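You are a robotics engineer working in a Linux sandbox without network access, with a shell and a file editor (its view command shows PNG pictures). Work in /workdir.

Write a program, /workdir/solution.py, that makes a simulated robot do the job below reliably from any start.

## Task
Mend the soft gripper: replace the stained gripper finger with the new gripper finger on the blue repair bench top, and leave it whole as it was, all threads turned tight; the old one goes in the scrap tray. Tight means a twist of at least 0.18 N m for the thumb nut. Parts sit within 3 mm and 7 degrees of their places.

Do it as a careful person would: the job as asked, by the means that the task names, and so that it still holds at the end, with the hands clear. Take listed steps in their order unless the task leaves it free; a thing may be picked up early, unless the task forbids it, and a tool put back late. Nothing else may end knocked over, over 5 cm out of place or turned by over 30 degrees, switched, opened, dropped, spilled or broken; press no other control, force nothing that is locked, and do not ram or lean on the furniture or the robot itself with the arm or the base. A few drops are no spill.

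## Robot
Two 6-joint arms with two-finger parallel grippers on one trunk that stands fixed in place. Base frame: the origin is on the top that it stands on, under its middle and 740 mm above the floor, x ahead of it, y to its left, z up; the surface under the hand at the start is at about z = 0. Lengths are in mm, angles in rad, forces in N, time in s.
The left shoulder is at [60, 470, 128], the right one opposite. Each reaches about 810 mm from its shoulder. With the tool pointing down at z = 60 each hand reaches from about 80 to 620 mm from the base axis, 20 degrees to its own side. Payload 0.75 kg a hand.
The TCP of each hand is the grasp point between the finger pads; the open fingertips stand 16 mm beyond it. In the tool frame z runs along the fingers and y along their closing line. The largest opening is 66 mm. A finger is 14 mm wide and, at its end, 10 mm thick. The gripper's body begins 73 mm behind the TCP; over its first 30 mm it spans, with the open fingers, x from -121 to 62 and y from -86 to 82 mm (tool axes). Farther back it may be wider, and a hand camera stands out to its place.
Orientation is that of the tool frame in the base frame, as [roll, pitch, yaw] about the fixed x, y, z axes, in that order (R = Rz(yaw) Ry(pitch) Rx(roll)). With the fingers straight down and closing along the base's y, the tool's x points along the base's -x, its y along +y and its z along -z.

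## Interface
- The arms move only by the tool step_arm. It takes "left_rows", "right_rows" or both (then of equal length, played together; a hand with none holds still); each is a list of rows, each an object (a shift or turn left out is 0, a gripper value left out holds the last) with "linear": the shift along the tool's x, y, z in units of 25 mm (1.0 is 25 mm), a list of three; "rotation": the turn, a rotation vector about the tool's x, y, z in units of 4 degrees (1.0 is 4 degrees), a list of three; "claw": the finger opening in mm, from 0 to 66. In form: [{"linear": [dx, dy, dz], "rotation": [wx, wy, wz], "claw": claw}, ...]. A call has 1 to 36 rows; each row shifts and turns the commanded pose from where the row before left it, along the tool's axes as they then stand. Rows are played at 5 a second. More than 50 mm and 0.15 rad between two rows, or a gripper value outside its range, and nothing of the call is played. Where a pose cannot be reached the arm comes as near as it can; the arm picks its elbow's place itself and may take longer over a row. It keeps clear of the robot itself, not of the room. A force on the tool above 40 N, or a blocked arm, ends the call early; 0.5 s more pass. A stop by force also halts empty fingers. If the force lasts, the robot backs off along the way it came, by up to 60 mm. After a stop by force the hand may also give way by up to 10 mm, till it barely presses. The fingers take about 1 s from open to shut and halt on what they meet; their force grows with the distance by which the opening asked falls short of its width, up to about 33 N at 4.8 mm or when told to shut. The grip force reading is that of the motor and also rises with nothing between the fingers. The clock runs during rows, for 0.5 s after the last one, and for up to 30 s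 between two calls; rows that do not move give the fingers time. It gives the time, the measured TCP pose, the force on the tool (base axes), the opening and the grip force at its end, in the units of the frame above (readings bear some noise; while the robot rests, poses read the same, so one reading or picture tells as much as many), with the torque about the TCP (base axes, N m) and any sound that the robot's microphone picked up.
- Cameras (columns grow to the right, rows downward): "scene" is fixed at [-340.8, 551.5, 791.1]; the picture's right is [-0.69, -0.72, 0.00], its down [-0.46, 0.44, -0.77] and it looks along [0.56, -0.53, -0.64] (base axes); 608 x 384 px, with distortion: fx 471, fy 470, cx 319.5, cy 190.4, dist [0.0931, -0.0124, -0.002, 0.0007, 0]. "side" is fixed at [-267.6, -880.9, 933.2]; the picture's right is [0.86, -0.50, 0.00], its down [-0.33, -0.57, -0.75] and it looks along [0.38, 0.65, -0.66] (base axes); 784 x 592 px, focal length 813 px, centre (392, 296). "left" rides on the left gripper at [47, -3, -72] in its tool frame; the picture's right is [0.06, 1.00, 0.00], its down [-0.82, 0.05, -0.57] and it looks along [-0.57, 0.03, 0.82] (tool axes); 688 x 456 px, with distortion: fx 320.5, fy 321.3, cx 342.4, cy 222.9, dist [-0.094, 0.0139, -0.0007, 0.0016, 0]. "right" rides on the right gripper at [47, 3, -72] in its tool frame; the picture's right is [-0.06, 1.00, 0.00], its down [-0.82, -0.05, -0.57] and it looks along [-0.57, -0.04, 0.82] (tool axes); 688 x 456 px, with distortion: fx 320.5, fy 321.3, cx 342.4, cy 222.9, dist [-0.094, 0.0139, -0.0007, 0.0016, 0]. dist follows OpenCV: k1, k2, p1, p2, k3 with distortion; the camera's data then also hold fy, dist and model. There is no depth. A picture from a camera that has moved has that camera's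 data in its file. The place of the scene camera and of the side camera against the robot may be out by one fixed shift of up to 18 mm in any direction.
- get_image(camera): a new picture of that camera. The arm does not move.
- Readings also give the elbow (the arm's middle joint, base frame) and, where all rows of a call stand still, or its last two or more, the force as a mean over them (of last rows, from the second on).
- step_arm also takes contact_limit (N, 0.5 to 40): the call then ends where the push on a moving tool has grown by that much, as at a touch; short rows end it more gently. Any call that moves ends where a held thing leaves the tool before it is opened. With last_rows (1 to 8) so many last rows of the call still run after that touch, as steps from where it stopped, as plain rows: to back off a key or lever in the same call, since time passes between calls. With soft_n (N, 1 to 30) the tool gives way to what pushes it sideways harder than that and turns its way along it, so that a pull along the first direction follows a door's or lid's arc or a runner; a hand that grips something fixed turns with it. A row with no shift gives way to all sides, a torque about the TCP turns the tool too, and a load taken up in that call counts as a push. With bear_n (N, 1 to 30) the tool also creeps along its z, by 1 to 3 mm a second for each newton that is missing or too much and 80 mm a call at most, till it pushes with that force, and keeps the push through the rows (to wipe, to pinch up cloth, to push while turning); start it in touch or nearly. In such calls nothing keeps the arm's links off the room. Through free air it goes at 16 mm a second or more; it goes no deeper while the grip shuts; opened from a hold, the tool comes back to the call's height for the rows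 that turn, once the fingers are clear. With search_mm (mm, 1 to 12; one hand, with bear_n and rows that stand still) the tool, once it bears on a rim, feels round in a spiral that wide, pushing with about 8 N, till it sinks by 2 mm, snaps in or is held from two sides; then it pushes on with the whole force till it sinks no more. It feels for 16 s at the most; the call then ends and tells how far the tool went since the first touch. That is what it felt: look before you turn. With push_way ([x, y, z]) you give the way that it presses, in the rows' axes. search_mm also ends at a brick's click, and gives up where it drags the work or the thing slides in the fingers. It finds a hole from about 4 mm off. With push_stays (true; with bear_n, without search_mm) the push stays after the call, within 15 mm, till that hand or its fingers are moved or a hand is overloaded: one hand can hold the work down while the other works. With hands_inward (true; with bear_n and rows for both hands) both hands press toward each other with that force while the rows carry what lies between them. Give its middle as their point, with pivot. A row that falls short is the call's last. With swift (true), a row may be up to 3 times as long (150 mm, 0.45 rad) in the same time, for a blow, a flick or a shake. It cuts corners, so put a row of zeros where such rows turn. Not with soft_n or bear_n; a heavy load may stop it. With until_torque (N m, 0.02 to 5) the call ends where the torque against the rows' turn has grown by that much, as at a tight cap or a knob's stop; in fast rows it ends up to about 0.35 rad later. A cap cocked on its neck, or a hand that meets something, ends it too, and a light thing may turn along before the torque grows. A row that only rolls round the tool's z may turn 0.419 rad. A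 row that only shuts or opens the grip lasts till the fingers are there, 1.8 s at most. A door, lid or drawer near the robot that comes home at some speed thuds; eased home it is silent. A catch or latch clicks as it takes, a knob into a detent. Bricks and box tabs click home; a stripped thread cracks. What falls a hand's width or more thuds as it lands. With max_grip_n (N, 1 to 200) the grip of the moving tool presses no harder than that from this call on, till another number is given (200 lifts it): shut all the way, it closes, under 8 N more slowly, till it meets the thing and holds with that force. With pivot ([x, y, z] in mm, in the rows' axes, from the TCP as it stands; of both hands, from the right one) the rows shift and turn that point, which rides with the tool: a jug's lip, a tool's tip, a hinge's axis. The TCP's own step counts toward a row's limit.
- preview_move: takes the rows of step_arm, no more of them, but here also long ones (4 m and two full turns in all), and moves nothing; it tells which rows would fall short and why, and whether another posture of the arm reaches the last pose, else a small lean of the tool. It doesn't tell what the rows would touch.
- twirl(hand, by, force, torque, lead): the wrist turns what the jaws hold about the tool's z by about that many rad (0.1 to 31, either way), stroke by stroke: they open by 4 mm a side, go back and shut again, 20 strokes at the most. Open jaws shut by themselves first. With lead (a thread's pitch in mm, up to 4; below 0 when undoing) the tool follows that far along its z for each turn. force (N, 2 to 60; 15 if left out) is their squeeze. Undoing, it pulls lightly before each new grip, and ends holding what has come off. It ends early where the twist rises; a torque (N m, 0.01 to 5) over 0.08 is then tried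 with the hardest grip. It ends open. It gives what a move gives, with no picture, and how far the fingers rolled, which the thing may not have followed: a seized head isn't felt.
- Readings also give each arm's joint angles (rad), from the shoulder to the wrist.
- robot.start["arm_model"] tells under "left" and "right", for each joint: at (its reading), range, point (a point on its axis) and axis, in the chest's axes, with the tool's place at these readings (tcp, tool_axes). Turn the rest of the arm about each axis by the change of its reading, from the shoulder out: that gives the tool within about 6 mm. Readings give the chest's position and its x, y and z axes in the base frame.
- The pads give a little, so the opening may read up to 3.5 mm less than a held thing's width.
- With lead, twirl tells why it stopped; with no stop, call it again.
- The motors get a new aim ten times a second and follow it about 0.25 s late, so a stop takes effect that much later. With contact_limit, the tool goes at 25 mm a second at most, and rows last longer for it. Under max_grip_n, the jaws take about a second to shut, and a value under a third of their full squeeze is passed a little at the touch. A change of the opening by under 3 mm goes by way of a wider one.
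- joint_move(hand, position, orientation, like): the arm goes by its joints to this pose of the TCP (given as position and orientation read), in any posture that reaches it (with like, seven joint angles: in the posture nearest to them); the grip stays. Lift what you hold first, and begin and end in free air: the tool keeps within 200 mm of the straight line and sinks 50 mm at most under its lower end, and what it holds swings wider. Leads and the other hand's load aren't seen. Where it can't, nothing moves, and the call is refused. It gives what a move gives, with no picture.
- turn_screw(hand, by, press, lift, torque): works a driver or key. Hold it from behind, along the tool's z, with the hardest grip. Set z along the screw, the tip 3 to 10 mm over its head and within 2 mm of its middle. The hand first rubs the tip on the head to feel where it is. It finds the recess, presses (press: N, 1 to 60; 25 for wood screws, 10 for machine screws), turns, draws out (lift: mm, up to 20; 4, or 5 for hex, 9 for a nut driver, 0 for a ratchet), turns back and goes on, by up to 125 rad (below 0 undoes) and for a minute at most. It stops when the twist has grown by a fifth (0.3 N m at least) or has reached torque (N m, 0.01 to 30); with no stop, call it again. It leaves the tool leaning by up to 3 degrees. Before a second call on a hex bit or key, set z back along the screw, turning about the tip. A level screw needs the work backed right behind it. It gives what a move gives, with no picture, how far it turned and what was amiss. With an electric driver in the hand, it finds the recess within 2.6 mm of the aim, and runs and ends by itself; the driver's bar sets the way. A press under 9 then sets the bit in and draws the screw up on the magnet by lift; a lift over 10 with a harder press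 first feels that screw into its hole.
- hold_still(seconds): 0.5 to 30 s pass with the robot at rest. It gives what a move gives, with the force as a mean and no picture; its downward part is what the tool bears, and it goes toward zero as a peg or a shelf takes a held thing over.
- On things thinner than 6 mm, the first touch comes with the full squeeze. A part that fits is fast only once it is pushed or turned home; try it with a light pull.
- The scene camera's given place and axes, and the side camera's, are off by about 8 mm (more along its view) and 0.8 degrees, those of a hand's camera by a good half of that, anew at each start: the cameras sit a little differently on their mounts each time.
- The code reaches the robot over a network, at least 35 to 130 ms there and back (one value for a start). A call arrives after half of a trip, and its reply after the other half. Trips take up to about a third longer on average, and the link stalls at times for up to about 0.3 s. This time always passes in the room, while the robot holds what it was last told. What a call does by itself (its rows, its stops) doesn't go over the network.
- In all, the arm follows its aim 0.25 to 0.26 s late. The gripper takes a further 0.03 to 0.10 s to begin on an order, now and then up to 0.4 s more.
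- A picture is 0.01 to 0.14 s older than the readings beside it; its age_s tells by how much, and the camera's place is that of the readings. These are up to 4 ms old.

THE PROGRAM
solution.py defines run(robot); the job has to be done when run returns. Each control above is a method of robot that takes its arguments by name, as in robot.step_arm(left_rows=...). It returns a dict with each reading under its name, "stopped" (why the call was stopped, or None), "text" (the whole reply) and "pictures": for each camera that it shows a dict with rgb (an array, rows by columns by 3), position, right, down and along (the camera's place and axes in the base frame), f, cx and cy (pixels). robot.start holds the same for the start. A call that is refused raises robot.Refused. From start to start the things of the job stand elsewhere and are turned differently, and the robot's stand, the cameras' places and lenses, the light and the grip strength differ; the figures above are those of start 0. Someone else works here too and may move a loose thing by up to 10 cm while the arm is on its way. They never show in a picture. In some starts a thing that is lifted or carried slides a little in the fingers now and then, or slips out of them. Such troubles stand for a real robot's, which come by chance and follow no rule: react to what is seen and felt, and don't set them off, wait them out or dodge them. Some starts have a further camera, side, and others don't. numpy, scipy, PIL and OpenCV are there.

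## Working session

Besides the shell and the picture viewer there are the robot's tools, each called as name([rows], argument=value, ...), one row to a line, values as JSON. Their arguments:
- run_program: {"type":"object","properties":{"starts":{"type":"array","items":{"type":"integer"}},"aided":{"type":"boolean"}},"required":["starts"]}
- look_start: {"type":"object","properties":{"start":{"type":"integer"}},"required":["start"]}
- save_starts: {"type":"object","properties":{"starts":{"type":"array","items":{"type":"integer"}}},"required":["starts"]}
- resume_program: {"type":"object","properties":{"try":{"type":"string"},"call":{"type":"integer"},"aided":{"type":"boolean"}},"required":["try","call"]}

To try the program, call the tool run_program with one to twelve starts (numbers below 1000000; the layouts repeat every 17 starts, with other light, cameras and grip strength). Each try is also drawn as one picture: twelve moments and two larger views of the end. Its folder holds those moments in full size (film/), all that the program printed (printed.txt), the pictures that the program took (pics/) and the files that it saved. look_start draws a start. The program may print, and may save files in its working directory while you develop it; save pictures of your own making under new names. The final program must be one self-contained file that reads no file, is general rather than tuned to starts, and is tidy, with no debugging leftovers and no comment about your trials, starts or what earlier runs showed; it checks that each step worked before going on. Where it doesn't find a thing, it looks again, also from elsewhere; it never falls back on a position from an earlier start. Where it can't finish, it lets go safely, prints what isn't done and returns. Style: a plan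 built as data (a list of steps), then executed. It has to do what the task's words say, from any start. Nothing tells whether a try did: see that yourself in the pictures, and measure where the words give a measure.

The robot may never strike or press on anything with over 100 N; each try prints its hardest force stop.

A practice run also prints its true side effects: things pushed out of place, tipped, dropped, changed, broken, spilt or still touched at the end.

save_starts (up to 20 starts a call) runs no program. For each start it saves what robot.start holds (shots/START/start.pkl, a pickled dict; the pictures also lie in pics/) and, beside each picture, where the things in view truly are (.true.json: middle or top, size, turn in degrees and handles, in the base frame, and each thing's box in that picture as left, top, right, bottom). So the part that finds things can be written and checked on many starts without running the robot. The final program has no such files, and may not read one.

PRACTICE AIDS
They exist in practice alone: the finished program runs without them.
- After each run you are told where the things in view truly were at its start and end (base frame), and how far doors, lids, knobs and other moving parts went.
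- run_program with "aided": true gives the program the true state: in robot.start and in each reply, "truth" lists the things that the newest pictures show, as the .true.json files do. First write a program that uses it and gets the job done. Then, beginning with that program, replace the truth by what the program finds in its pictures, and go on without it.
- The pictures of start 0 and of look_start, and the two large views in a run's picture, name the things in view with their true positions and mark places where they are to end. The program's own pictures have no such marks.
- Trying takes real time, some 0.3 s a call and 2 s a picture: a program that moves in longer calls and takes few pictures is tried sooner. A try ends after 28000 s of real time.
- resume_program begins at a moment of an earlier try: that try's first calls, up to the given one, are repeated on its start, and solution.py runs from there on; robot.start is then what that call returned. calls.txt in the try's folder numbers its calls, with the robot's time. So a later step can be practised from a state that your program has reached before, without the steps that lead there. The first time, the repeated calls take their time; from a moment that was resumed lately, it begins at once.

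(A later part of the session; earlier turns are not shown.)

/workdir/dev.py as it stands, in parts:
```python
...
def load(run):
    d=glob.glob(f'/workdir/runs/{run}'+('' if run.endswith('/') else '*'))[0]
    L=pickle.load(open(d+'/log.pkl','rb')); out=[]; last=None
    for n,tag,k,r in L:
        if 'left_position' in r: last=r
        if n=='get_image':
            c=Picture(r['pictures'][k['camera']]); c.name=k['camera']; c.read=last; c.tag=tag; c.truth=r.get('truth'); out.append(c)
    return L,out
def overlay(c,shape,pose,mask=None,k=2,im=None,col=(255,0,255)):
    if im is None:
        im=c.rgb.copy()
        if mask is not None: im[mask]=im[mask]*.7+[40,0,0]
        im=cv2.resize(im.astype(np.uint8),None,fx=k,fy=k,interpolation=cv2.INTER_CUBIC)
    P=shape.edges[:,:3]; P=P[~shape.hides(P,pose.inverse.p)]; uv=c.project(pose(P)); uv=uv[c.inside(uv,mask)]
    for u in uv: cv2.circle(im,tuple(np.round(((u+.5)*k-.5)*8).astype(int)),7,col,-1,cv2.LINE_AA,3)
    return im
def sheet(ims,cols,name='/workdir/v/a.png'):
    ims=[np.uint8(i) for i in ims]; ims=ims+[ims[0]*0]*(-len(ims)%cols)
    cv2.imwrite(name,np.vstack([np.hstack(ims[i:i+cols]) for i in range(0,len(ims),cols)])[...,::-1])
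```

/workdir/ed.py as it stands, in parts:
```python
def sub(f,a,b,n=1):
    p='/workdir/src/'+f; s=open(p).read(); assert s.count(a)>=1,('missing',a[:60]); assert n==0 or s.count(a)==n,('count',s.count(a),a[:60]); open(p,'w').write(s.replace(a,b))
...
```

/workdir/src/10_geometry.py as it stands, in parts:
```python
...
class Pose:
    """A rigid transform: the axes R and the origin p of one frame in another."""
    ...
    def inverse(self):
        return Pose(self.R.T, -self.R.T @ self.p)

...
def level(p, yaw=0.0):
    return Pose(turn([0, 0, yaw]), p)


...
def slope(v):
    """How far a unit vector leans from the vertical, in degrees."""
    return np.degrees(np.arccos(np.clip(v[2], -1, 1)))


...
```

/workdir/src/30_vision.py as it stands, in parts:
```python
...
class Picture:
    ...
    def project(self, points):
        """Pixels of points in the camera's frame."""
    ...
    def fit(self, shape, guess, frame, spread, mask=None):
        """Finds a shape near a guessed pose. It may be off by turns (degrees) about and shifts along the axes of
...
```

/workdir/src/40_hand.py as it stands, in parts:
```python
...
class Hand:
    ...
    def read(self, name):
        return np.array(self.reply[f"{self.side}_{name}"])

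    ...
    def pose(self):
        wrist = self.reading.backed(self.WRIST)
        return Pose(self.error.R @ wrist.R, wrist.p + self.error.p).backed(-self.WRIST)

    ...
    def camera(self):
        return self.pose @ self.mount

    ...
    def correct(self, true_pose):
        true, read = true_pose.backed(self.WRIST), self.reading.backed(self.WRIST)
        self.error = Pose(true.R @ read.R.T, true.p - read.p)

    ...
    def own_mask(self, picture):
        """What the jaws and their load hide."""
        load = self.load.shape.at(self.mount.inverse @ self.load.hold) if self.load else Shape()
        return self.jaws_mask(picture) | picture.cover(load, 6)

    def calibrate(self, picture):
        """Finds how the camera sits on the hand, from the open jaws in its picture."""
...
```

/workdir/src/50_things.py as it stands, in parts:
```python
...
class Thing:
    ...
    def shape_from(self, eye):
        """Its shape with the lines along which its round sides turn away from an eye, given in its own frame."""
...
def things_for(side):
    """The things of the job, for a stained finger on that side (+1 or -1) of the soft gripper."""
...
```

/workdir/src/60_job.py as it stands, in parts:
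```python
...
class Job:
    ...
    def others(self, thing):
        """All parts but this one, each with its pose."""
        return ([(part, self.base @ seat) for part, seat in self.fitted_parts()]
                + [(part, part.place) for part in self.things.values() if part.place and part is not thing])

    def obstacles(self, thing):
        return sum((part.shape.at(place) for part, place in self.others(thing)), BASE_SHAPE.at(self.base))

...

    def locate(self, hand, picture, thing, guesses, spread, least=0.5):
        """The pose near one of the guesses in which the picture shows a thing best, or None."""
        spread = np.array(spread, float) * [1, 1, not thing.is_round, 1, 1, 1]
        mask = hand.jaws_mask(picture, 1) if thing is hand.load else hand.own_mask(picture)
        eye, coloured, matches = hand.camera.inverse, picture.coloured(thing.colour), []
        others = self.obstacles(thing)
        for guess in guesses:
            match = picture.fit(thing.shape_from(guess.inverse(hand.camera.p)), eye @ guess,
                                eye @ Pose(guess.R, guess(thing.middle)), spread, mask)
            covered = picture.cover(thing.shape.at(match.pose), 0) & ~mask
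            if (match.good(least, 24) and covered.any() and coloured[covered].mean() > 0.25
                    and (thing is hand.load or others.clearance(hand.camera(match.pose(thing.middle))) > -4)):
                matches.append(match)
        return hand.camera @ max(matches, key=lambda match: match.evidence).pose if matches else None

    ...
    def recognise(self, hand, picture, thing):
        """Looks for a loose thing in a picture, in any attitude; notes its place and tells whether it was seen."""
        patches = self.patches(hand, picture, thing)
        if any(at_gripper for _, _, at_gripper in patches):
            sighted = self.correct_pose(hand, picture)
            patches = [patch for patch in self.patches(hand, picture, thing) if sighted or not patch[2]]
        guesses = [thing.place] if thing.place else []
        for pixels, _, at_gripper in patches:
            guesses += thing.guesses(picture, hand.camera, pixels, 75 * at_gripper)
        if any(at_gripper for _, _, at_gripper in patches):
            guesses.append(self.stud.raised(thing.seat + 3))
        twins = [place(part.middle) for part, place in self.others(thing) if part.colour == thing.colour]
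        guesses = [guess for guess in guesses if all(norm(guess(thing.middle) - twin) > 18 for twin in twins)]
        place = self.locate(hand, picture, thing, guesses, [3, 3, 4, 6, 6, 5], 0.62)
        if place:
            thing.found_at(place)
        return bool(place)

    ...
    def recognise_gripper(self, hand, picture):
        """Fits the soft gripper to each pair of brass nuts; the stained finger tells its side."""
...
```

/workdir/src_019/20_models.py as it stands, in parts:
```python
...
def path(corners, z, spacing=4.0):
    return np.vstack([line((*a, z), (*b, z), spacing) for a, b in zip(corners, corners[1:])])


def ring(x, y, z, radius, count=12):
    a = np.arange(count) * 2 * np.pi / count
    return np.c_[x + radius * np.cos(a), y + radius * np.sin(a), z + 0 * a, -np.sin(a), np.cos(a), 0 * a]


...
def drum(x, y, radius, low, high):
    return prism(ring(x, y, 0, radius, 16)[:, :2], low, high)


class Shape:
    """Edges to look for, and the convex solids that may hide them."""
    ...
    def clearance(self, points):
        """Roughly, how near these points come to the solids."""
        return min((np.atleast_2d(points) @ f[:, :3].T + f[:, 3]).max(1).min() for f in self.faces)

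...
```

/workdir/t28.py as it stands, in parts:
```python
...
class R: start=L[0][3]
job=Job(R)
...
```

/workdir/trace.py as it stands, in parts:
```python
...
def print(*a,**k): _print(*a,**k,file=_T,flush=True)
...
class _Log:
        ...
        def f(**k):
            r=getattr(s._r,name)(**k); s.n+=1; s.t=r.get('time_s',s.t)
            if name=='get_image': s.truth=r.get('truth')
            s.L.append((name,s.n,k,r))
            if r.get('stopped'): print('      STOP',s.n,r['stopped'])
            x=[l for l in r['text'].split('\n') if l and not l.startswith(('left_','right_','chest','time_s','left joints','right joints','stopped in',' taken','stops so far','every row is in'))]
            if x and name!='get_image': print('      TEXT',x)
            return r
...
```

```bash
cd /workdir && cat src/10_geometry.py src/20_models.py; cat trace.py inj.py ed.py t28.py sum.sh tr.sh st.sh build.sh
```

```text
"""Replaces the stained finger of the soft gripper with the new one.

Things are located by fitting edge models to the hand cameras' pictures. The soft gripper itself serves as the
reference that tells where each hand truly is; the jaws in the picture tell how each camera sits on its hand.
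"""
from contextlib import contextmanager, suppress
from dataclasses import dataclass
from functools import cached_property
from itertools import permutations, product
from typing import Callable, NamedTuple

import cv2
import numpy as np
from scipy.spatial import ConvexHull
from scipy.spatial.transform import Rotation

RANDOM = np.random.default_rng(0)


# ------------------------------------------------------------------------------------------------ geometry

class Pose:
    """A rigid transform: the axes R and the origin p of one frame in another."""

    def __init__(self, R=np.eye(3), p=(0, 0, 0)):
        self.R, self.p = np.array(R, float), np.array(p, float)

    def __matmul__(self, other):
        return Pose(self.R @ other.R, self(other.p))

    def __call__(self, points):
        return np.asarray(points, float) @ self.R.T + self.p

    @property
    def inverse(self):
        return Pose(self.R.T, -self.R.T @ self.p)

    @property
    def yaw(self):
        return heading(self.R[:, 0])

    def moved(self, shift):
        return Pose(self.R, self.p + shift)

    def raised(self, height):
        return self.moved([0, 0, height])

    def at_height(self, height):
        return self.raised(height - self.p[2])

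    def backed(self, distance):
        return self @ Pose(p=[0, 0, -distance])

    def turned_about(self, point, degrees):
        """This pose, turned about a point and axes of the frame that it is given in."""
        R = turn(degrees)
        return Pose(R, point - R @ point) @ self


def turn(degrees):
    return Rotation.from_rotvec(degrees, degrees=True).as_matrix()


def turn_of(R):
    return Rotation.from_matrix(R).as_rotvec(degrees=True)


def level(p, yaw=0.0):
    return Pose(turn([0, 0, yaw]), p)


def downward(p, yaw=0.0):
    """A tool pose with the fingers straight down; at yaw 0 its camera looks ahead."""
    return level(p, yaw) @ Pose(np.diag([-1, 1, -1]))


def norm(v):
    return np.linalg.norm(v, axis=-1)


def heading(v):
    return np.degrees(np.arctan2(v[1], v[0]))


def slope(v):
    """How far a unit vector leans from the vertical, in degrees."""
    return np.degrees(np.arccos(np.clip(v[2], -1, 1)))


def wrapped(degrees):
    return (degrees + 180) % 360 - 180


# ------------------------------------------------------------------------------------------------ shapes

def line(a, b, spacing=4.0):
    """Samples of a straight edge, as rows of point and tangent."""
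    a, b = np.array(a, float), np.array(b, float)
    count = max(2, round(norm(b - a) / spacing))
    points = a + np.outer((np.arange(count) + 0.5) / count, b - a)
    return np.hstack([points, np.tile((b - a) / norm(b - a), (count, 1))])


def path(corners, z, spacing=4.0):
    return np.vstack([line((*a, z), (*b, z), spacing) for a, b in zip(corners, corners[1:])])


def ring(x, y, z, radius, count=12):
    a = np.arange(count) * 2 * np.pi / count
    return np.c_[x + radius * np.cos(a), y + radius * np.sin(a), z + 0 * a, -np.sin(a), np.cos(a), 0 * a]


def prism(outline, low, high):
    """The corners of an upright convex solid."""
    return np.array([(x, y, z) for z in (low, high) for x, y in outline], float)


def box(x0, x1, y0, y1, low, high):
    return prism([(x0, y0), (x1, y0), (x1, y1), (x0, y1)], low, high)


def drum(x, y, radius, low, high):
    return prism(ring(x, y, 0, radius, 16)[:, :2], low, high)


class Shape:
    """Edges to look for, and the convex solids that may hide them."""

    def __init__(self, edges=(), solids=()):
        self.edges = np.vstack([np.zeros((0, 6)), *edges])
        self.solids = list(solids)

    def __add__(self, other):
        return Shape([self.edges, other.edges], self.solids + other.solids)

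    def at(self, pose):
        return Shape([np.hstack([pose(self.edges[:, :3]), self.edges[:, 3:] @ pose.R.T])],
                     [pose(corners) for corners in self.solids])

    @property
    def corners(self):
        return np.vstack(self.solids)

    @cached_property
    def faces(self):
        return [ConvexHull(corners).equations for corners in self.solids]

    @cached_property
    def footprints(self):
        return [ConvexHull(corners[:, :2]).equations for corners in self.solids]

    def clearance(self, points):
        """Roughly, how near these points come to the solids."""
        return min((np.atleast_2d(points) @ f[:, :3].T + f[:, 3]).max(1).min() for f in self.faces)

    def lift_over(self, points, near):
        """How far these points have to be raised to be above the bench, and above the solids that near to them."""
        tops = np.zeros(len(points))
        for corners, sides in zip(self.solids, self.footprints):
            over = (points[:, :2] @ sides[:, :2].T + sides[:, 2]).max(1) < near
            tops[over] = np.maximum(tops[over], corners[:, 2].max())
        return (tops - points[:, 2]).max()

    def hides(self, points, eye):
        hidden = np.zeros(len(points), bool)
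        for faces in self.faces:
            inside = -(points @ faces[:, :3].T + faces[:, 3] + 0.5)
            rate = (eye - points) @ faces[:, :3].T + 1e-9
            enters = np.where(rate < 0, inside / rate, 0).max(1)
            hidden |= np.maximum(enters, 0) < np.where(rate > 0, inside / rate, 1).min(1)
        return hidden


def jaws_shape(opening):
    """The outline of the robot's own jaws, in the tool frame."""
    corners = dict(tip=(8.4, 0.4, 16.8), heel=(-1.7, 0.0, 15.9), back=(17.5, 22.1, -30.5), root=(-24.3, 6.3, -48.3),
                   a=(6.1, 3.6, -21.5), b=(10.2, 6.1, -43.5), c=(16.8, 7.2, -50.5), d=(16.9, 8.3, -55.5),
                   e=(2.9, 8.0, -55.7))
    edges = [("tip", "back", 2), ("tip", "heel", 1.2), ("heel", "root", 2), ("a", "b", 2), ("b", "c", 1),
             ("d", "e", 1.5)]
    blade = np.array([corners[k] for k in ("tip", "heel", "back", "root")] + [(-27, 6, -56), (-27, 25, -56), (22, 4, -34)])
    knuckle = np.array([(x, y, z) for x, z in ((21, -32), (27, -42), (27, -56), (-27, -56)) for y in (6, 28)])
    shape = Shape()
    for side in (-1, 1):
        def placed(points):
            return (np.array(points) + [0, opening / 2, 0]) * [1, side, 1]
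        shape += Shape([line(placed(corners[a]), placed(corners[b]), spacing) for a, b, spacing in edges],
                       [placed(blade), placed(knuckle)])
    return shape


def hand_hull(opening):
    """Points on the room that the jaws and the front of the gripper's body take up, in the tool frame."""
    heights = np.arange(16, -56, -4)
    widths = np.interp(heights, (-48, -30, 16), (27, 18, 7))
    depths = np.interp(heights, (-45, -30, 0, 16), (28, 22, 12, 10))
    jaws = [(a * width, side * (opening / 2 + b * depth), z) for z, width, depth in zip(heights, widths, depths)
            for a in (-1, 0, 1) for b in (0, 1) for side in (-1, 1)]
    return np.array(jaws + list(product(np.linspace(-121, 62, 10), np.linspace(-86, 86, 9), [-73])))


def finger_shape():
    """A gripper finger: the origin lies under its stud hole, the tip along -x, the gripping face toward +y."""
    outline = [(-115, 16), (28, 16), (28, -16), (-14, -16), (-115, 10), (-115, 16)]
    edges = [line((x, y, 0), (x, y, 20)) for x, y in ((28, 16), (28, -16))]
    for z in (0, 20):
        edges += [path(outline, z, 3), ring(0, 0, z, 3.5, 16), ring(19, 0, z, 2.8, 12),
                  line((-15, -12, z), (-15, 12, z), 3)]
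    return Shape(edges, [prism(outline[:-1], 0, 20)])


def tray_shape():
    edges, solids = [], [box(-90, 90, -60, 60, 0, 4)]
    for side in (-1, 1):
        edges += [line((-80, 64 * side, 29), (80, 64 * side, 29)), line((94 * side, -50, 29), (94 * side, 50, 29))]
        solids += [box(-94, 94, 59 * side, 64 * side, 0, 29), box(89 * side, 94 * side, -64, 64, 0, 29)]
    return Shape(edges, solids)


def base_shape():
    """The soft gripper without its fingers: the origin lies on the bench between the studs, the housing along +x."""
    edges = [path([(-21.5, -104.5), (142.6, -104.5), (142.6, 104.5), (-21.5, 104.5), (-21.5, -104.5)], 7.7),
             path([(41.9, -65.9), (31.2, -65.9), (31.2, 65.9), (41.9, 65.9)], 35.7)]
    solids = [box(-21.5, 142.6, -104.5, 104.5, 0, 7.7), box(42, 112, -78, 78, 8, 62), box(31.2, 42, -66, 66, 8, 35.7),
              box(112, 136, -20, 20, 14, 54)]
    for side in (-1, 1):
        edges += [ring(x, 94 * side, 10, 1.8) for x in (-11, 132)]
        edges += [path([(61, 80 * side), (61, 93.8 * side), (90, 93.8 * side), (90, 80 * side)], 38.6)]
        solids += [box(-22, 28, 21 * side, 55 * side, 8, 30), box(61, 90, 78 * side, 93.8 * side, 8, 38.6),
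                   drum(0, STUD_OFFSET * side, 3, 30, STUD_TOP)]
    return Shape(edges, solids)


STUD_OFFSET, STUD_TOP, PITCH = 38.0, 72.0, 1.0
MIRROR = Pose(np.diag([1, -1, 1]))
NUT_SHAPE = Shape([ring(0, 0, z, 12.7, 32) for z in (6, 16)] + [ring(0, 0, z, 7.6, 20) for z in (0, 6)]
                  + [ring(0, 0, z, 3.5, 16) for z in (0, 16)], [drum(0, 0, 12.6, 6, 16), drum(0, 0, 7.6, 0, 8)])
COLLAR_SHAPE = Shape([ring(0, 0, z, radius, count) for z in (0, 14) for radius, count in ((13.7, 32), (3.6, 16))],
                     [drum(0, 0, 13.6, 0, 14)])
FINGER_SHAPE, TRAY_SHAPE, BASE_SHAPE = finger_shape(), tray_shape(), base_shape()


# ======== development only
import pickle as _pk, sys as _sys, types as _ty, io as _io
np.set_printoptions(precision=1, suppress=True, linewidth=250)
_print=print; _T=open('trace.txt','w')
def print(*a,**k): _print(*a,**k,file=_T,flush=True)
_M=_ty.ModuleType('sol'); _sys.modules['sol']=_M
for _c in (Pose,Shape,Thing,Hand,Job): _c.__module__='sol'; setattr(_M,_c.__name__,_c)
class _Log:
    def __init__(s,r): s._r=r; s.start=r.start; s.Refused=r.Refused; s.L=[('start','',{},r.start)]; s.n=0; s.t=r.start['time_s']; s.truth=None
    def __getattr__(s,name):
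        def f(**k):
            r=getattr(s._r,name)(**k); s.n+=1; s.t=r.get('time_s',s.t)
            if name=='get_image': s.truth=r.get('truth')
            s.L.append((name,s.n,k,r))
            if r.get('stopped'): print('      STOP',s.n,r['stopped'])
            x=[l for l in r['text'].split('\n') if l and not l.startswith(('left_','right_','chest','time_s','left joints','right joints','stopped in',' taken','stops so far','every row is in'))]
            if x and name!='get_image': print('      TEXT',x)
            return r
        return f
    def save(s): _pk.dump(s.L,open('log.pkl','wb'))
def _P(*a): print('   ',_R.n,f'{_R.t:.0f}s',*a)
def _wrap(cls,name,after):
    f=getattr(cls,name)
    def g(*a,**k):
        r=f(*a,**k); after(r,*a,**k); return r
    setattr(cls,name,g)
def _st(h):
    s=f"F{h.read('force')} Tz{h.read('torque')[2]:.2f} w{h.opening}/{float(h.read('grip_force')):.0f}"
    if h.load and _J.base: w=_J.stud.inverse@h.pose@h.load.hold; s+=f' load@stud{w.p}' if norm(w.p[:2])<20 else ''
    return s
_wrap(Hand,'shift',lambda r,h,g,stride=40,**o:_P('shift' if o.get('contact_limit',99)>20 else 'lower',h.side[0],g.p,'gap',g.p-h.pose.p,turn_of(g.R@h.pose.R.T),_st(h)))
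_wrap(Hand,'bear',lambda r,h,f,rows,**o:_P('bear',f,len(rows),o,h.pose.p,_st(h)))
_wrap(Hand,'roll',lambda r,h,d,*a,**o:_P('roll',round(d),o,h.pose.p,'twist',round(h.twist(h.pose)),_st(h)))
_wrap(Hand,'set_jaws',lambda r,h,w,*a:_P('jaws',w,h.pose.p,_st(h)))
_wrap(Hand,'settle',lambda r,h:_P('settle',h.pose.p,_st(h)))
_wrap(Job,'choose_grasp',lambda r,j,h,t,*a:_P('grasp',r[0].p,'yaw',round(wrapped(r[0].yaw-180)),'lean',round(slope(-r[0].R[:,2])),'open',round(r[1]),'room',round(r[2],1)))
_wrap(Hand,'reaches',lambda r,h,g:r or _P('unreachable',g.p,round(wrapped(g.yaw-180)),round(slope(-g.R[:,2]))))
_wrap(Hand,'torque',lambda r,h:_P('torque',round(r,3)))
_FITS=[]
_wrap(Picture,'fit',lambda r,*a,**k:_FITS.append(f'{r.share:.2f}/{r.count}'))
def _fits():
    s=' '.join(_FITS); _FITS.clear(); return s
def _true(th,near):
    nm={'thumb nut':'thumb nut','collar':'clamp collar','stained finger':'stained gripper finger','new finger':'gripper finger','scrap tray':'scrap tray'}[th.name]
    T=[t for t in _R.truth or [] if t['name']==nm and not(t['centre'][2]>35 and abs(t['centre'][1]-_GOOD[0])<3 and abs(t['centre'][0]-160)<25)]
    return ' true '+str([(t['centre'],t['yaw']+90,t['tilt']) for t in T]) if T else ''
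_GOOD=[38]
_wrap(Job,'correct_pose',lambda r,j,h,p:_P('sight',r,_fits(),turn_of(h.error.R),h.error.p))
def _loc(r,j,h,p,t,g,*a):
    if r:
        x=[r(t.middle),round(r.yaw,1),'tilt',round(slope(r.R[:,2]),1)]
        if t is h.load: k=h.pose.inverse@r; x+=['hold',k(t.grasp.p),np.degrees(k.R[:2,2])]
    else: x=['NONE',len(g)]
    _P('locate',t.name,_fits(),*x,_true(t,g))
_wrap(Job,'locate',_loc)
_wrap(Job,'recognise_gripper',lambda r,j,h,p:_P('gripper',_fits(),j.side))
_co=carry_out
def _save(job,name):
    b=_io.BytesIO(); p=_pk.Pickler(b); p.persistent_id=lambda o:'r' if o is _R else None; p.dump((job,_R.n)); open(name,'wb').write(b.getvalue())
def _load(path):
    u=_pk.Unpickler(open('/workdir/runs/'+path,'rb')); u.persistent_load=lambda i:_R; job,_R.n=u.load(); return job
def carry_out(job,step):
    k=PLAN.index(step); _save(job,f'step{k}.pkl'); print(f'== step {k} call {_R.n} t={_R.t:.0f} ',end='')
    r=_co(job,step)
    if step.action.__name__=='find_gripper' and r: print('    base',job.base.p,job.base.yaw); _GOOD[0]=38 if job.base.p[1]<25 else 88
    return r
_run=run
_ji=Job.__init__
def _init(s,r):
    global _J; _J=s; _ji(s,r)
Job.__init__=_init
RESUME=None; UNTIL=99; EXPERIMENT=None
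def run(robot):
    global _R,_J
    _R=_Log(robot)
    try:
        if RESUME:
            _J=_load(f'{RESUME[0]}/step{RESUME[1]}.pkl'); _GOOD[0]=38 if _J.base.p[1]<25 else 88
            if EXPERIMENT: return EXPERIMENT(_J)
            for step in PLAN[RESUME[1]:UNTIL]:
                if not carry_out(_J,step): print('Not done'); return
        elif EXPERIMENT:
            job=Job(_R)
            for step in PLAN[:UNTIL]: assert carry_out(job,step)
            EXPERIMENT(job)
        else: _run(_R)
    finally:
        _R.save(); L=open('trace.txt').read().split('\n')
        _print('\n'.join([l[:110] for l in L if l.startswith(('  ','Done','Not')) and not l.startswith('   ')][-1:]))
# development only: opens the jaws at random moments while carrying, to practise finding dropped parts
_IR=None; _DROP=[None]; _DONE=set(); _STEP=[0]; CHANCE=0.75; SPAN={6:9,7:12,8:14,9:18,10:16,11:16}
_co2=carry_out
def carry_out(job,step):
    _STEP[0]=PLAN.index(step); return _co2(job,step)
_lift=Job.lift
def _l(j,h,t,hold):
    global _IR
    if _IR is None: _IR=np.random.default_rng(int(abs(sum(_R.start['left_position']))*100)+SEED)
    k=max(_STEP[0],6); _DROP[0]=None
    if k not in _DONE:
        _DONE.add(k)
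        if _IR.random()<CHANCE: _DROP[0]=_R.t+_IR.uniform(1,SPAN[k])
    return _lift(j,h,t,hold)
Job.lift=_l
_play=Hand.play
def _p(h,rows,**o):
    if h.load and _DROP[0] and 'bear_n' not in o and 'claw' not in rows[0] and _R.t+0.2*len(rows)+0.7>_DROP[0]:
        k=int(np.clip((_DROP[0]-_R.t-0.5)/0.2,0,len(rows)-1)); _DROP[0]=None
        rows=[dict(r) for r in rows]+[{} for _ in range(7)]; rows[k]['claw']=h.opening+9; rows[k+3]['claw']=0
        print(f'  INJECT {h.load.name} row {k}/{len(rows)-7} from',h.pose.p)
    return _play(h,rows,**o)
Hand.play=_p
SEED=0
def sub(f,a,b,n=1):
    p='/workdir/src/'+f; s=open(p).read(); assert s.count(a)>=1,('missing',a[:60]); assert n==0 or s.count(a)==n,('count',s.count(a),a[:60]); open(p,'w').write(s.replace(a,b))
H,J,T,V,M,G,PL='40_hand.py','60_job.py','50_things.py','30_vision.py','20_models.py','10_geometry.py','70_plan.py'
# offline recognise on stored pictures: t28.py RUN KEY call...
exec(open('dev.py').read())
import sys
run,key=sys.argv[1:3]
L,P=load(run+'/')
class R: start=L[0][3]
job=Job(R)
for h in job.hands.values(): h.calibrate(Picture(R.start['pictures'][h.side]))
for c in P:
    h=job.hands[c.name]; h.reply=c.read
    f=job.recognise_gripper(h,c)
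    if f:
        seen=h.camera@f; job.base=level([*seen.p[:2],0],0); h.correct(job.base@f.inverse@h.mount.inverse); break
T=[t for t in c.truth or [] if 'soft' in t['name']]
print('base',job.base.p,T and T[0]['centre'])
job.stack={'nut':['old','collar'],'collar':['new'],'old':[],'new':[]}[key]
if len(sys.argv)==3: print([(c.tag,c.name) for c in P]); sys.exit()
ims=[]
for c in P:
    if str(c.tag) not in sys.argv[3:]: continue
    h=job.hands[c.name]; h.reply=c.read; th=job.things[key]; th.place=None
    F=[]; f0=c.fit; c.fit=lambda *a,**k:(F.append(f0(*a,**k)),F[-1])[1]
    t=time.time(); ok=job.recognise(h,c,th)
    print(c.tag,ok,f'{time.time()-t:.1f}s',' '.join(f'{m.share:.2f}/{m.count}' for m in F))
    if ok: print('   in base',job.base.inverse(th.place(th.middle)),'tilt',slope(th.place.R[:,2]),'yaw',th.place.yaw)
    print('   true',[(t['name'],t['centre'],t['tilt']) for t in c.truth or [] if th.name.split()[-1] in t['name']])
    im=overlay(c,th.shape,h.camera.inverse@th.place,k=3) if ok else cv2.resize(c.rgb,None,fx=3,fy=3)
    if ok:
        u=c.project(h.camera.inverse(th.place(th.middle)))*3; r=200 if th.is_round else 400
        im=cv2.getRectSubPix(np.uint8(im),(2*r,2*r),tuple(map(float,u)))
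    ims.append(cv2.resize(im,(400,400),interpolation=cv2.INTER_AREA))
sheet(ims,4)
#!/bin/bash
# sum.sh RUN: the troubles of each start, by step
for d in /workdir/runs/$1_*; do echo -n "${d##*start}: "; awk '/^== step/{k=$3; p=0; t=$6} /^  [a-zA-Z]/||/^Not/||/^Done/{ if(!p) printf "[%s] ",k; p=1; s=$0; sub(/^ +/,"",s); gsub(/the |thumb | hand| is| was/,"",s); if(s~/no longer in jaws/) next; if(s~/^INJECT/){s="INJ"}; s=substr(s,1,30); if(s==last){printf "+"} else printf "%s; ",s; last=s} END{print t}' $d/trace.txt; done
#!/bin/bash
# tr.sh RUN PATTERN before after [width]: context of the first trouble line matching
grep -vE "TEXT .'(every|stops so)" /workdir/runs/$1/trace.txt | grep -m${6:-1} -B${3:-15} -A${4:-3} -E "$2" | sed -E 's/ +/ /g; s/\[ /[/g; s/ \]/]/g; s/; the commanded pose.*//; s/the force on the tool changed by as much as was asked/contact/' | cut -c1-${5:-200}
#!/bin/bash
# st.sh RUN STEP [maxlines] [width]: trace of one step
awk -v k="$2" '/^== step/{on=($3==k)} on' /workdir/runs/$1/trace.txt | sed -E 's/ +/ /g; s/\[ /[/g; s/ \]/]/g; s/; the commanded pose is now the measured one//' | cut -c1-${4:-190} | head -${3:-60}
#!/bin/bash
# build.sh -> final program;  build.sh trace.py [x.py] -> with development tracing
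cd /workdir; cat src/*.py "$@" > solution.py; python3 -c "import ast;ast.parse(open('solution.py').read())"
```

```bash
cd /workdir && cat > e.py <<'EOF'
exec(open('ed.py').read())
sub(J,'''    def locate(self, hand, picture, thing, guesses, spread, least=0.5):
        """The pose near one of the guesses in which the picture shows a thing best, or None."""
''','''    def locate(self, hand, picture, thing, guesses, spread, least=0.5, obstacles=None):
        """The pose near one of the guesses, and outside the obstacles, in which the picture shows a thing best."""
''')
sub(J,'''        others = self.obstacles(thing)
        for guess''','''        for guess''')
sub(J,'''and (thing is hand.load or others.clearance(hand.camera(match.pose(thing.middle))) > -4)):''','''and not (obstacles and obstacles.clearance(hand.camera(match.pose(thing.middle))) < -4)):''')
sub(J,'''[3, 3, 4, 6, 6, 5], 0.62)''','''[3, 3, 4, 6, 6, 5], 0.62, self.obstacles(thing))''')
EOF
python3 e.py && cat dev.py && ./build.sh && python3 t28.py 020_start2 nut 523 529 540; ./tr.sh 020_start2 "not seen from close" 30 3
```

```text
import glob,pickle,time
src=''.join(open(f).read() for f in sorted(glob.glob('/workdir/src/*.py')))
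exec(compile(src,'src','exec'))
np.set_printoptions(precision=2, suppress=True, linewidth=200)
def load(run):
    d=glob.glob(f'/workdir/runs/{run}'+('' if run.endswith('/') else '*'))[0]
    L=pickle.load(open(d+'/log.pkl','rb')); out=[]; last=None
    for n,tag,k,r in L:
        if 'left_position' in r: last=r
        if n=='get_image':
            c=Picture(r['pictures'][k['camera']]); c.name=k['camera']; c.read=last; c.tag=tag; c.truth=r.get('truth'); out.append(c)
    return L,out
def overlay(c,shape,pose,mask=None,k=2,im=None,col=(255,0,255)):
    if im is None:
        im=c.rgb.copy()
        if mask is not None: im[mask]=im[mask]*.7+[40,0,0]
        im=cv2.resize(im.astype(np.uint8),None,fx=k,fy=k,interpolation=cv2.INTER_CUBIC)
    P=shape.edges[:,:3]; P=P[~shape.hides(P,pose.inverse.p)]; uv=c.project(pose(P)); uv=uv[c.inside(uv,mask)]
    for u in uv: cv2.circle(im,tuple(np.round(((u+.5)*k-.5)*8).astype(int)),7,col,-1,cv2.LINE_AA,3)
    return im
def sheet(ims,cols,name='/workdir/v/a.png'):
    ims=[np.uint8(i) for i in ims]; ims=ims+[ims[0]*0]*(-len(ims)%cols)
    cv2.imwrite(name,np.vstack([np.hstack(ims[i:i+cols]) for i in range(0,len(ims),cols)])[...,::-1])
base [161.5   -0.34   0.  ] []
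523 True 1.5s 0.59/70 0.76/95 0.59/113 0.53/116 0.63/84 0.56/70 0.36/106 0.63/95
   in base [  91.85 -162.5     2.24] tilt 91.4895406069256 yaw -97.83304436205943
   true [('thumb nut', [182.0, 38.0, 72.0], 0), ('thumb nut', [273.0, -167.0, 13.0], 90)]
529 False 1.4s 0.43/65 0.57/115 0.47/97 0.49/85 0.48/113 0.41/108 0.43/69 0.42/114
   true [('thumb nut', [182.0, 38.0, 72.0], 0), ('thumb nut', [273.0, -167.0, 13.0], 90)]
540 False 1.4s 0.46/64 0.55/114 0.47/97 0.46/84 0.47/111 0.48/108 0.42/70 0.40/112
   true [('thumb nut', [182.0, 38.0, 72.0], 0), ('thumb nut', [273.0, -167.0, 13.0], 90)]
```

```bash
cd /workdir && cat > t30.py <<'EOF'
exec(open('dev.py').read())
import sys
L,P=load(sys.argv[1]+'/')
ims=[]
for c in P:
    if str(c.tag) in sys.argv[2:]:
        ims.append(cv2.resize(c.rgb,None,fx=1.4,fy=1.4,interpolation=cv2.INTER_CUBIC))
sheet(ims,2)
EOF
python3 t30.py 020_start2 523 529; grep -n -E "^ +(52[0-9]|53[0-9]|54[0-2]) " runs/020_start2/trace.txt | sed -E 's/ +/ /g' | cut -c1-230
```

```text
639: 520 872s shift r [ 258.9 -172.2 130. ] gap [-2.6 -1.8 6.6] [ 0.6 -0.3 0.2] F[ 0.1 -0.3 -2.6] Tz-0.04 w48.1/0
640: 522 883s shift r [ 182.2 -169.8 220. ] gap [ 0.6 -0.2 -5.7] [-0.5 1. -0.7] F[-0.1 -0.5 -1. ] Tz0.00 w48.1/0
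641: 523 883s locate thumb nut 0.36/79 0.54/66 0.73/79 0.51/93 0.62/93 0.55/75 0.38/67 0.37/98 0.59/79 [ 248.5 -171.8 5.1] -99.2 tilt 92.6 true [([273.0, -167.0, 13.0], -6.0, 90)]
642: 524 883s grasp [ 244.5 -171.2 13.7] yaw 171 lean 16 open 46
643: 525 886s jaws 46 [ 181.6 -169.6 226.1] F[ 0.1 -0.2 -1.5] Tz-0.01 w45.9/0
644: 527 895s shift r [ 229.5 -168.7 130. ] gap [-2. 0.8 0.8] [ 0.1 -0.3 1.1] F[1.6 3.5 0.8] Tz0.01 w45.9/0
645: 528 896s shift r [ 229.5 -168.7 66.6] gap [-0.3 1. 0.8] [-0.3 -0.2 -0.2] F[1.1 0.3 1.9] Tz-0.06 w45.9/0
646: 529 896s locate thumb nut 0.55/92 0.45/64 0.54/92 0.39/79 0.46/74 0.49/92 0.40/97 0.39/65 0.39/94 NONE 9 true [([273.0, -167.0, 13.0], -6.0, 90)]
648: 530 900s shift r [ 229.8 -169.7 130. ] gap [ 1.6 -3.6 3.6] [0.5 0. 0.2] F[ 0. -0.1 -1.8] Tz0.07 w45.9/0
649: 531 901s jaws 66.0 [ 228. -166. 127.1] F[ 0.2 1.1 -2.5] Tz0.05 w65.8/0
650: 533 910s shift r [ 188.5 -171.8 220. ] gap [-1.8 -2.8 2.7] [ 0.6 -0.5 -0. ] F[2.3 2.9 0.9] Tz0.01 w65.8/0
651: 534 910s locate thumb nut 0.73/79 0.60/67 0.62/93 0.75/79 0.52/93 0.52/75 0.53/67 0.40/100 0.48/79 [ 249.5 -171.6 4.5] -99.3 tilt 92.2 true [([273.0, -167.0, 13.0], -6.0, 90)]
652: 535 910s grasp [ 245.4 -171. 13.2] yaw 171 lean 16 open 46
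653: 536 913s jaws 46 [ 190.3 -169.3 217.5] F[1.7 1.7 0.3] Tz0.00 w45.6/0
654: 538 922s shift r [ 230.5 -168.5 130. ] gap [-1.5 -1.3 3.8] [0.8 0. 0.2] F[1.3 2.4 0.5] Tz-0.05 w45.6/0
655: 539 923s shift r [ 230.5 -168.5 66. ] gap [ 0.1 -0.4 -1.4] [-0.3 0.1 -0. ] F[-0.1 0. 2.1] Tz-0.05 w45.6/0
656: 540 923s locate thumb nut 0.55/92 0.53/64 0.39/79 0.56/92 0.41/74 0.43/92 0.45/97 0.46/66 0.47/104 NONE 9 true [([273.0, -167.0, 13.0], -6.0, 90)]
658: 541 927s shift r [ 230.4 -168.1 130. ] gap [-1.9 -0.5 5.4] [ 0.4 -0.2 -0. ] F[-0.6 1.6 -1.9] Tz0.02 w45.6/0
659: 542 928s jaws 66.0 [ 232.3 -167.6 126.8] F[ 0.6 1.3 -1. ] Tz0.02 w65.9/0
```

View /workdir/v/a.png

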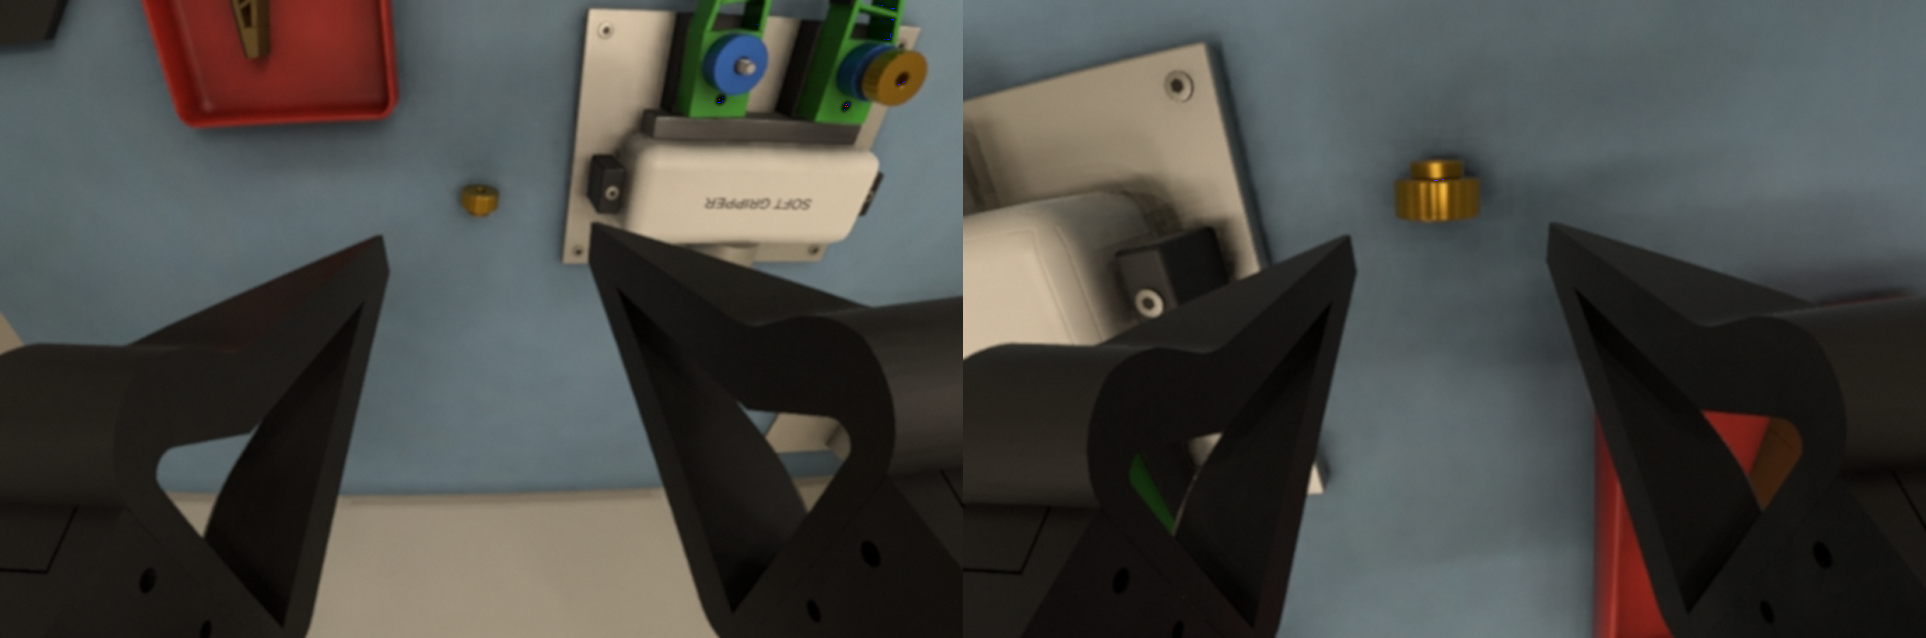

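```bash
cd /workdir && cat > t31.py <<'EOF'
import sys
sys.argv=['','020_start2','nut','none']
exec(open('t28.py').read().replace('sheet(ims,4)',''))
ims=[]
for c in P:
    if c.tag not in (529,540): continue
    h=job.hands[c.name]; h.reply=c.read; th=job.things[key]; th.place=None
    F=[]; f0=c.fit; c.fit=lambda *a,**k:(F.append((a[0],f0(*a,**k))),F[-1][1])[1]
    job.recognise(h,c,th)
    F=[f for f in F if f[1].count<150]
    F.sort(key=lambda f:-f[1].share)
    for sh,m in F[:2]:
        print(m.share,m.count,h.camera(m.pose(th.middle)),slope((h.camera@m.pose).R[:,2]))
        im=overlay(c,sh,m.pose,k=6)
        u=c.project(m.pose(th.middle))*6
        ims.append(cv2.getRectSubPix(np.uint8(im),(460,460),tuple(map(float,u))))
sheet(ims,4)
EOF
python3 t31.py
```

```text
base [161.5   -0.34   0.  ] []
0.5740712800786174 115 [ 253.62 -164.47   13.42] 90.10845623569159
0.5578426608356534 112 [ 254.86 -165.64   -4.27] 114.06887261172501
0.5590919337935693 114 [ 253.71 -164.38    9.39] 89.58009960611308
0.48325755549244365 97 [ 252.57 -163.83   11.53] 77.84809775534417
```

View /workdir/v/a.png

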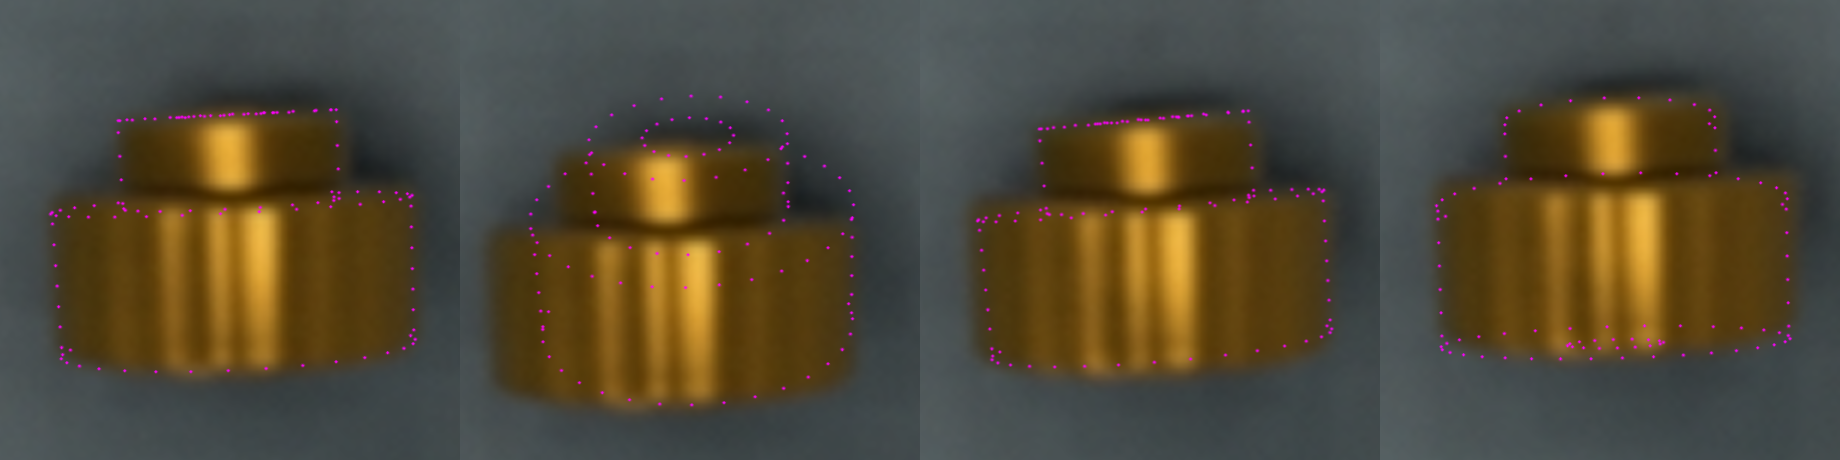

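```bash
cd /workdir && cat > t32.py <<'EOF'
# collect close views of the nut (accepted or not) and compare model variants
exec(open('dev.py').read())
import re,os
views=[]
for d in sorted(glob.glob('runs/020_*')+glob.glob('runs/019_*')[:3]):
    run=os.path.basename(d); tags=[int(l.split()[0]) for l in open(d+'/trace.txt') if ' locate thumb nut' in l and 'hold' not in l]
    L,P=load(run+'/')
    class R: start=L[0][3]
    job=Job(R)
    for h in job.hands.values(): h.calibrate(Picture(R.start['pictures'][h.side]))
    for c in P:
        h=job.hands[c.name]; h.reply=c.read
        f=job.recognise_gripper(h,c)
        if f:
            seen=h.camera@f; job.base=level([*seen.p[:2],0],0); h.correct(job.base@f.inverse@h.mount.inverse); break
    job.stack=['old','collar']; n=0
    for c in P:
        if c.tag not in tags: continue
        h=job.hands[c.name]; h.reply=c.read; th=job.things['nut']; th.place=None
        T=[t for t in c.truth or [] if 'nut' in t['name'] and t['centre'][2]<40]
        if not T or h.pose.p[2]>140 and T[0]['tilt']<10: continue
        F=[]; f0=c.fit; c.fit=lambda *a,**k:(F.append(f0(*a,**k)),F[-1])[1]
        job.recognise(h,c,th); del c.fit
        F=[m for m in F if 24<m.count<160 and abs(slope((h.camera@m.pose).R[:,2])-T[0]['tilt'])<15 and h.camera(m.pose.p)[2]<40]
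        if F:
            m=max(F,key=lambda m:m.evidence); c.edge_maps={}
            views.append((run,c.tag,T[0]['tilt'],round(h.pose.p[2]),dict(rgb=np.uint8(c.rgb),right=c.pose.R[:,0],down=c.pose.R[:,1],along=c.pose.R[:,2],position=c.pose.p,f=c.focal[0],fy=c.focal[1],cx=c.centre[0]+.5,cy=c.centre[1]+.5,dist=c.dist),m.pose.R,m.pose.p,h.own_mask(c)))
            print(run,c.tag,T[0]['tilt'],round(h.pose.p[2]),round(m.share,2),m.count,flush=True); n+=1
            if n>=9: break
pickle.dump(views,open('v/nutviews.pkl','wb'))
EOF
timeout 560 python3 t32.py | awk '{printf "%s:%s t%s z%s %s/%s | ", substr($1,10),$2,$3,$4,$5,$6}'
```

```text
18:182 t0 z73 0.8/69 | 27:232 t0 z76 0.83/69 | 27:246 t45 z222 0.91/74 | 27:251 t45 z73 0.65/91 | 27:308 t0 z76 0.78/69 | 29:215 t0 z75 0.81/69 | 29:256 t0 z74 0.7/69 | 0:221 t0 z69 0.86/69 | 0:236 t90 z219 0.71/97 | 0:241 t90 z70 0.63/113 | 0:248 t90 z36 0.65/79 | 0:252 t39 z36 0.63/52 | 0:265 t0 z73 0.79/69 | 1:67 t180 z223 0.9/109 | 1:80 t180 z79 0.71/106 | 1:87 t180 z68 0.8/105 | 1:94 t180 z215 0.91/107 | 1:100 t180 z67 0.81/105 | 1:110 t180 z220 0.9/108 | 1:116 t180 z66 0.78/105 | 1:126 t180 z216 0.89/107 | 1:132 t180 z65 0.79/105 | 10:77 t0 z75 0.83/70 | 10:315 t0 z73 0.81/69 | 13:75 t0 z73 0.83/69 | 13:270 t0 z73 0.8/69 | 13:288 t0 z74 0.81/69 | 13:304 t90 z224 0.7/113 | 13:309 t90 z74 0.49/112 | 13:332 t0 z76 0.84/69 | 2:76 t0 z76 0.84/70 | 2:294 t0 z76 0.81/70 | 2:464 t180 z221 0.68/109 | 2:491 t129 z48 0.51/61 | 2:498 t180 z224 0.83/107 | 2:504 t180 z62 0.78/104 | 2:516 t95 z44 0.32/82 | 2:523 t90 z224 0.76/95 | 2:529 t90 z64 0.57/114 | 3:90 t0 z68 0.8/69 | 3:259 t0 z70 0.8/69 | 4:137 t0 z70 0.79/69 | 5:76 t0 z74 0.81/69 | 9:71 t0 z72 0.82/69 | 9:266 t0 z73 0.81/70 | 
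```

```bash
cd /workdir && cat > t33.py <<'EOF'
exec(open('dev.py').read())
V=pickle.load(open('v/nutviews.pkl','rb'))
V=[(v[0],v[1],v[2],v[3],Picture(v[4]),Pose(v[5],v[6]),v[7]) for v in V]
th=things_for(-1)['nut']
def model(rt=12.7,rl=12.7,zl=6,rn=7.6,sw=12.6,sn=7.6,rh=3.5,top=16):
    return Shape([ring(0,0,zl,rl,32),ring(0,0,top,rt,32)]+[ring(0,0,z,rn,20) for z in (0,zl)]+[ring(0,0,z,rh,16) for z in (0,top)],[drum(0,0,sw,zl,top),drum(0,0,sn,0,8)])
def score(**k):
    th.shape=model(**k); G={}
    for run,tag,tilt,z,c,pose,mask in V:
        m=c.fit(th.shape_from(pose.inverse.p),pose,Pose(pose.R,pose(th.middle)),[2,2,0,2,2,2],mask)
        G.setdefault((0 if tilt<10 else 180 if tilt>170 else 90, z<140),[]).append(m.share)
    print(k,{g:(round(np.mean(s),2),round(min(s),2)) for g,s in sorted(G.items())},flush=True)
score()
score(zl=5)
score(zl=5,rn=8,sn=8)
score(zl=5,rn=7.8,sn=8,sw=12.9,rl=12.9,rt=12.9)
score(zl=5.4,rn=7.8,sn=7.8,sw=12.7)
score(zl=4.6,rn=7.8,sn=7.8,sw=12.7)
score(zl=5,rn=7.8,sn=7.8,sw=12.7,rh=3.2)
score(zl=5,rn=7.8,sn=7.8,sw=12.7,rh=3.8)
EOF
python3 t33.py
```

```text
{} {(0, True): (np.float64(0.82), np.float64(0.74)), (90, False): (np.float64(0.79), np.float64(0.71)), (90, True): (np.float64(0.57), np.float64(0.36)), (180, False): (np.float64(0.86), np.float64(0.71)), (180, True): (np.float64(0.78), np.float64(0.7))}
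{'zl': 5} {(0, True): (np.float64(0.81), np.float64(0.73)), (90, False): (np.float64(0.79), np.float64(0.7)), (90, True): (np.float64(0.59), np.float64(0.35)), (180, False): (np.float64(0.85), np.float64(0.72)), (180, True): (np.float64(0.82), np.float64(0.7))}
{'zl': 5, 'rn': 8, 'sn': 8} {(0, True): (np.float64(0.81), np.float64(0.74)), (90, False): (np.float64(0.78), np.float64(0.7)), (90, True): (np.float64(0.58), np.float64(0.37)), (180, False): (np.float64(0.84), np.float64(0.72)), (180, True): (np.float64(0.77), np.float64(0.76))}
{'zl': 5, 'rn': 7.8, 'sn': 8, 'sw': 12.9, 'rl': 12.9, 'rt': 12.9} {(0, True): (np.float64(0.81), np.float64(0.73)), (90, False): (np.float64(0.79), np.float64(0.71)), (90, True): (np.float64(0.58), np.float64(0.37)), (180, False): (np.float64(0.83), np.float64(0.75)), (180, True): (np.float64(0.8), np.float64(0.72))}
{'zl': 5.4, 'rn': 7.8, 'sn': 7.8, 'sw': 12.7} {(0, True): (np.float64(0.82), np.float64(0.74)), (90, False): (np.float64(0.8), np.float64(0.73)), (90, True): (np.float64(0.58), np.float64(0.36)), (180, False): (np.float64(0.86), np.float64(0.73)), (180, True): (np.float64(0.78), np.float64(0.74))}
{'zl': 4.6, 'rn': 7.8, 'sn': 7.8, 'sw': 12.7} {(0, True): (np.float64(0.81), np.float64(0.76)), (90, False): (np.float64(0.78), np.float64(0.72)), (90, True): (np.float64(0.57), np.float64(0.35)), (180, False): (np.float64(0.84), np.float64(0.73)), (180, True): (np.float64(0.81), np.float64(0.73))}
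{'zl': 5, 'rn': 7.8, 'sn': 7.8, 'sw': 12.7, 'rh': 3.2} {(0, True): (np.float64(0.78), np.float64(0.68)), (90, False): (np.float64(0.79), np.float64(0.72)), (90, True): (np.float64(0.6), np.float64(0.37)), (180, False): (np.float64(0.86), np.float64(0.76)), (180, True): (np.float64(0.76), np.float64(0.71))}
{'zl': 5, 'rn': 7.8, 'sn': 7.8, 'sw': 12.7, 'rh': 3.8} {(0, True): (np.float64(0.85), np.float64(0.76)), (90, False): (np.float64(0.78), np.float64(0.72)), (90, True): (np.float64(0.6), np.float64(0.38)), (180, False): (np.float64(0.83), np.float64(0.69)), (180, True): (np.float64(0.81), np.float64(0.73))}
```

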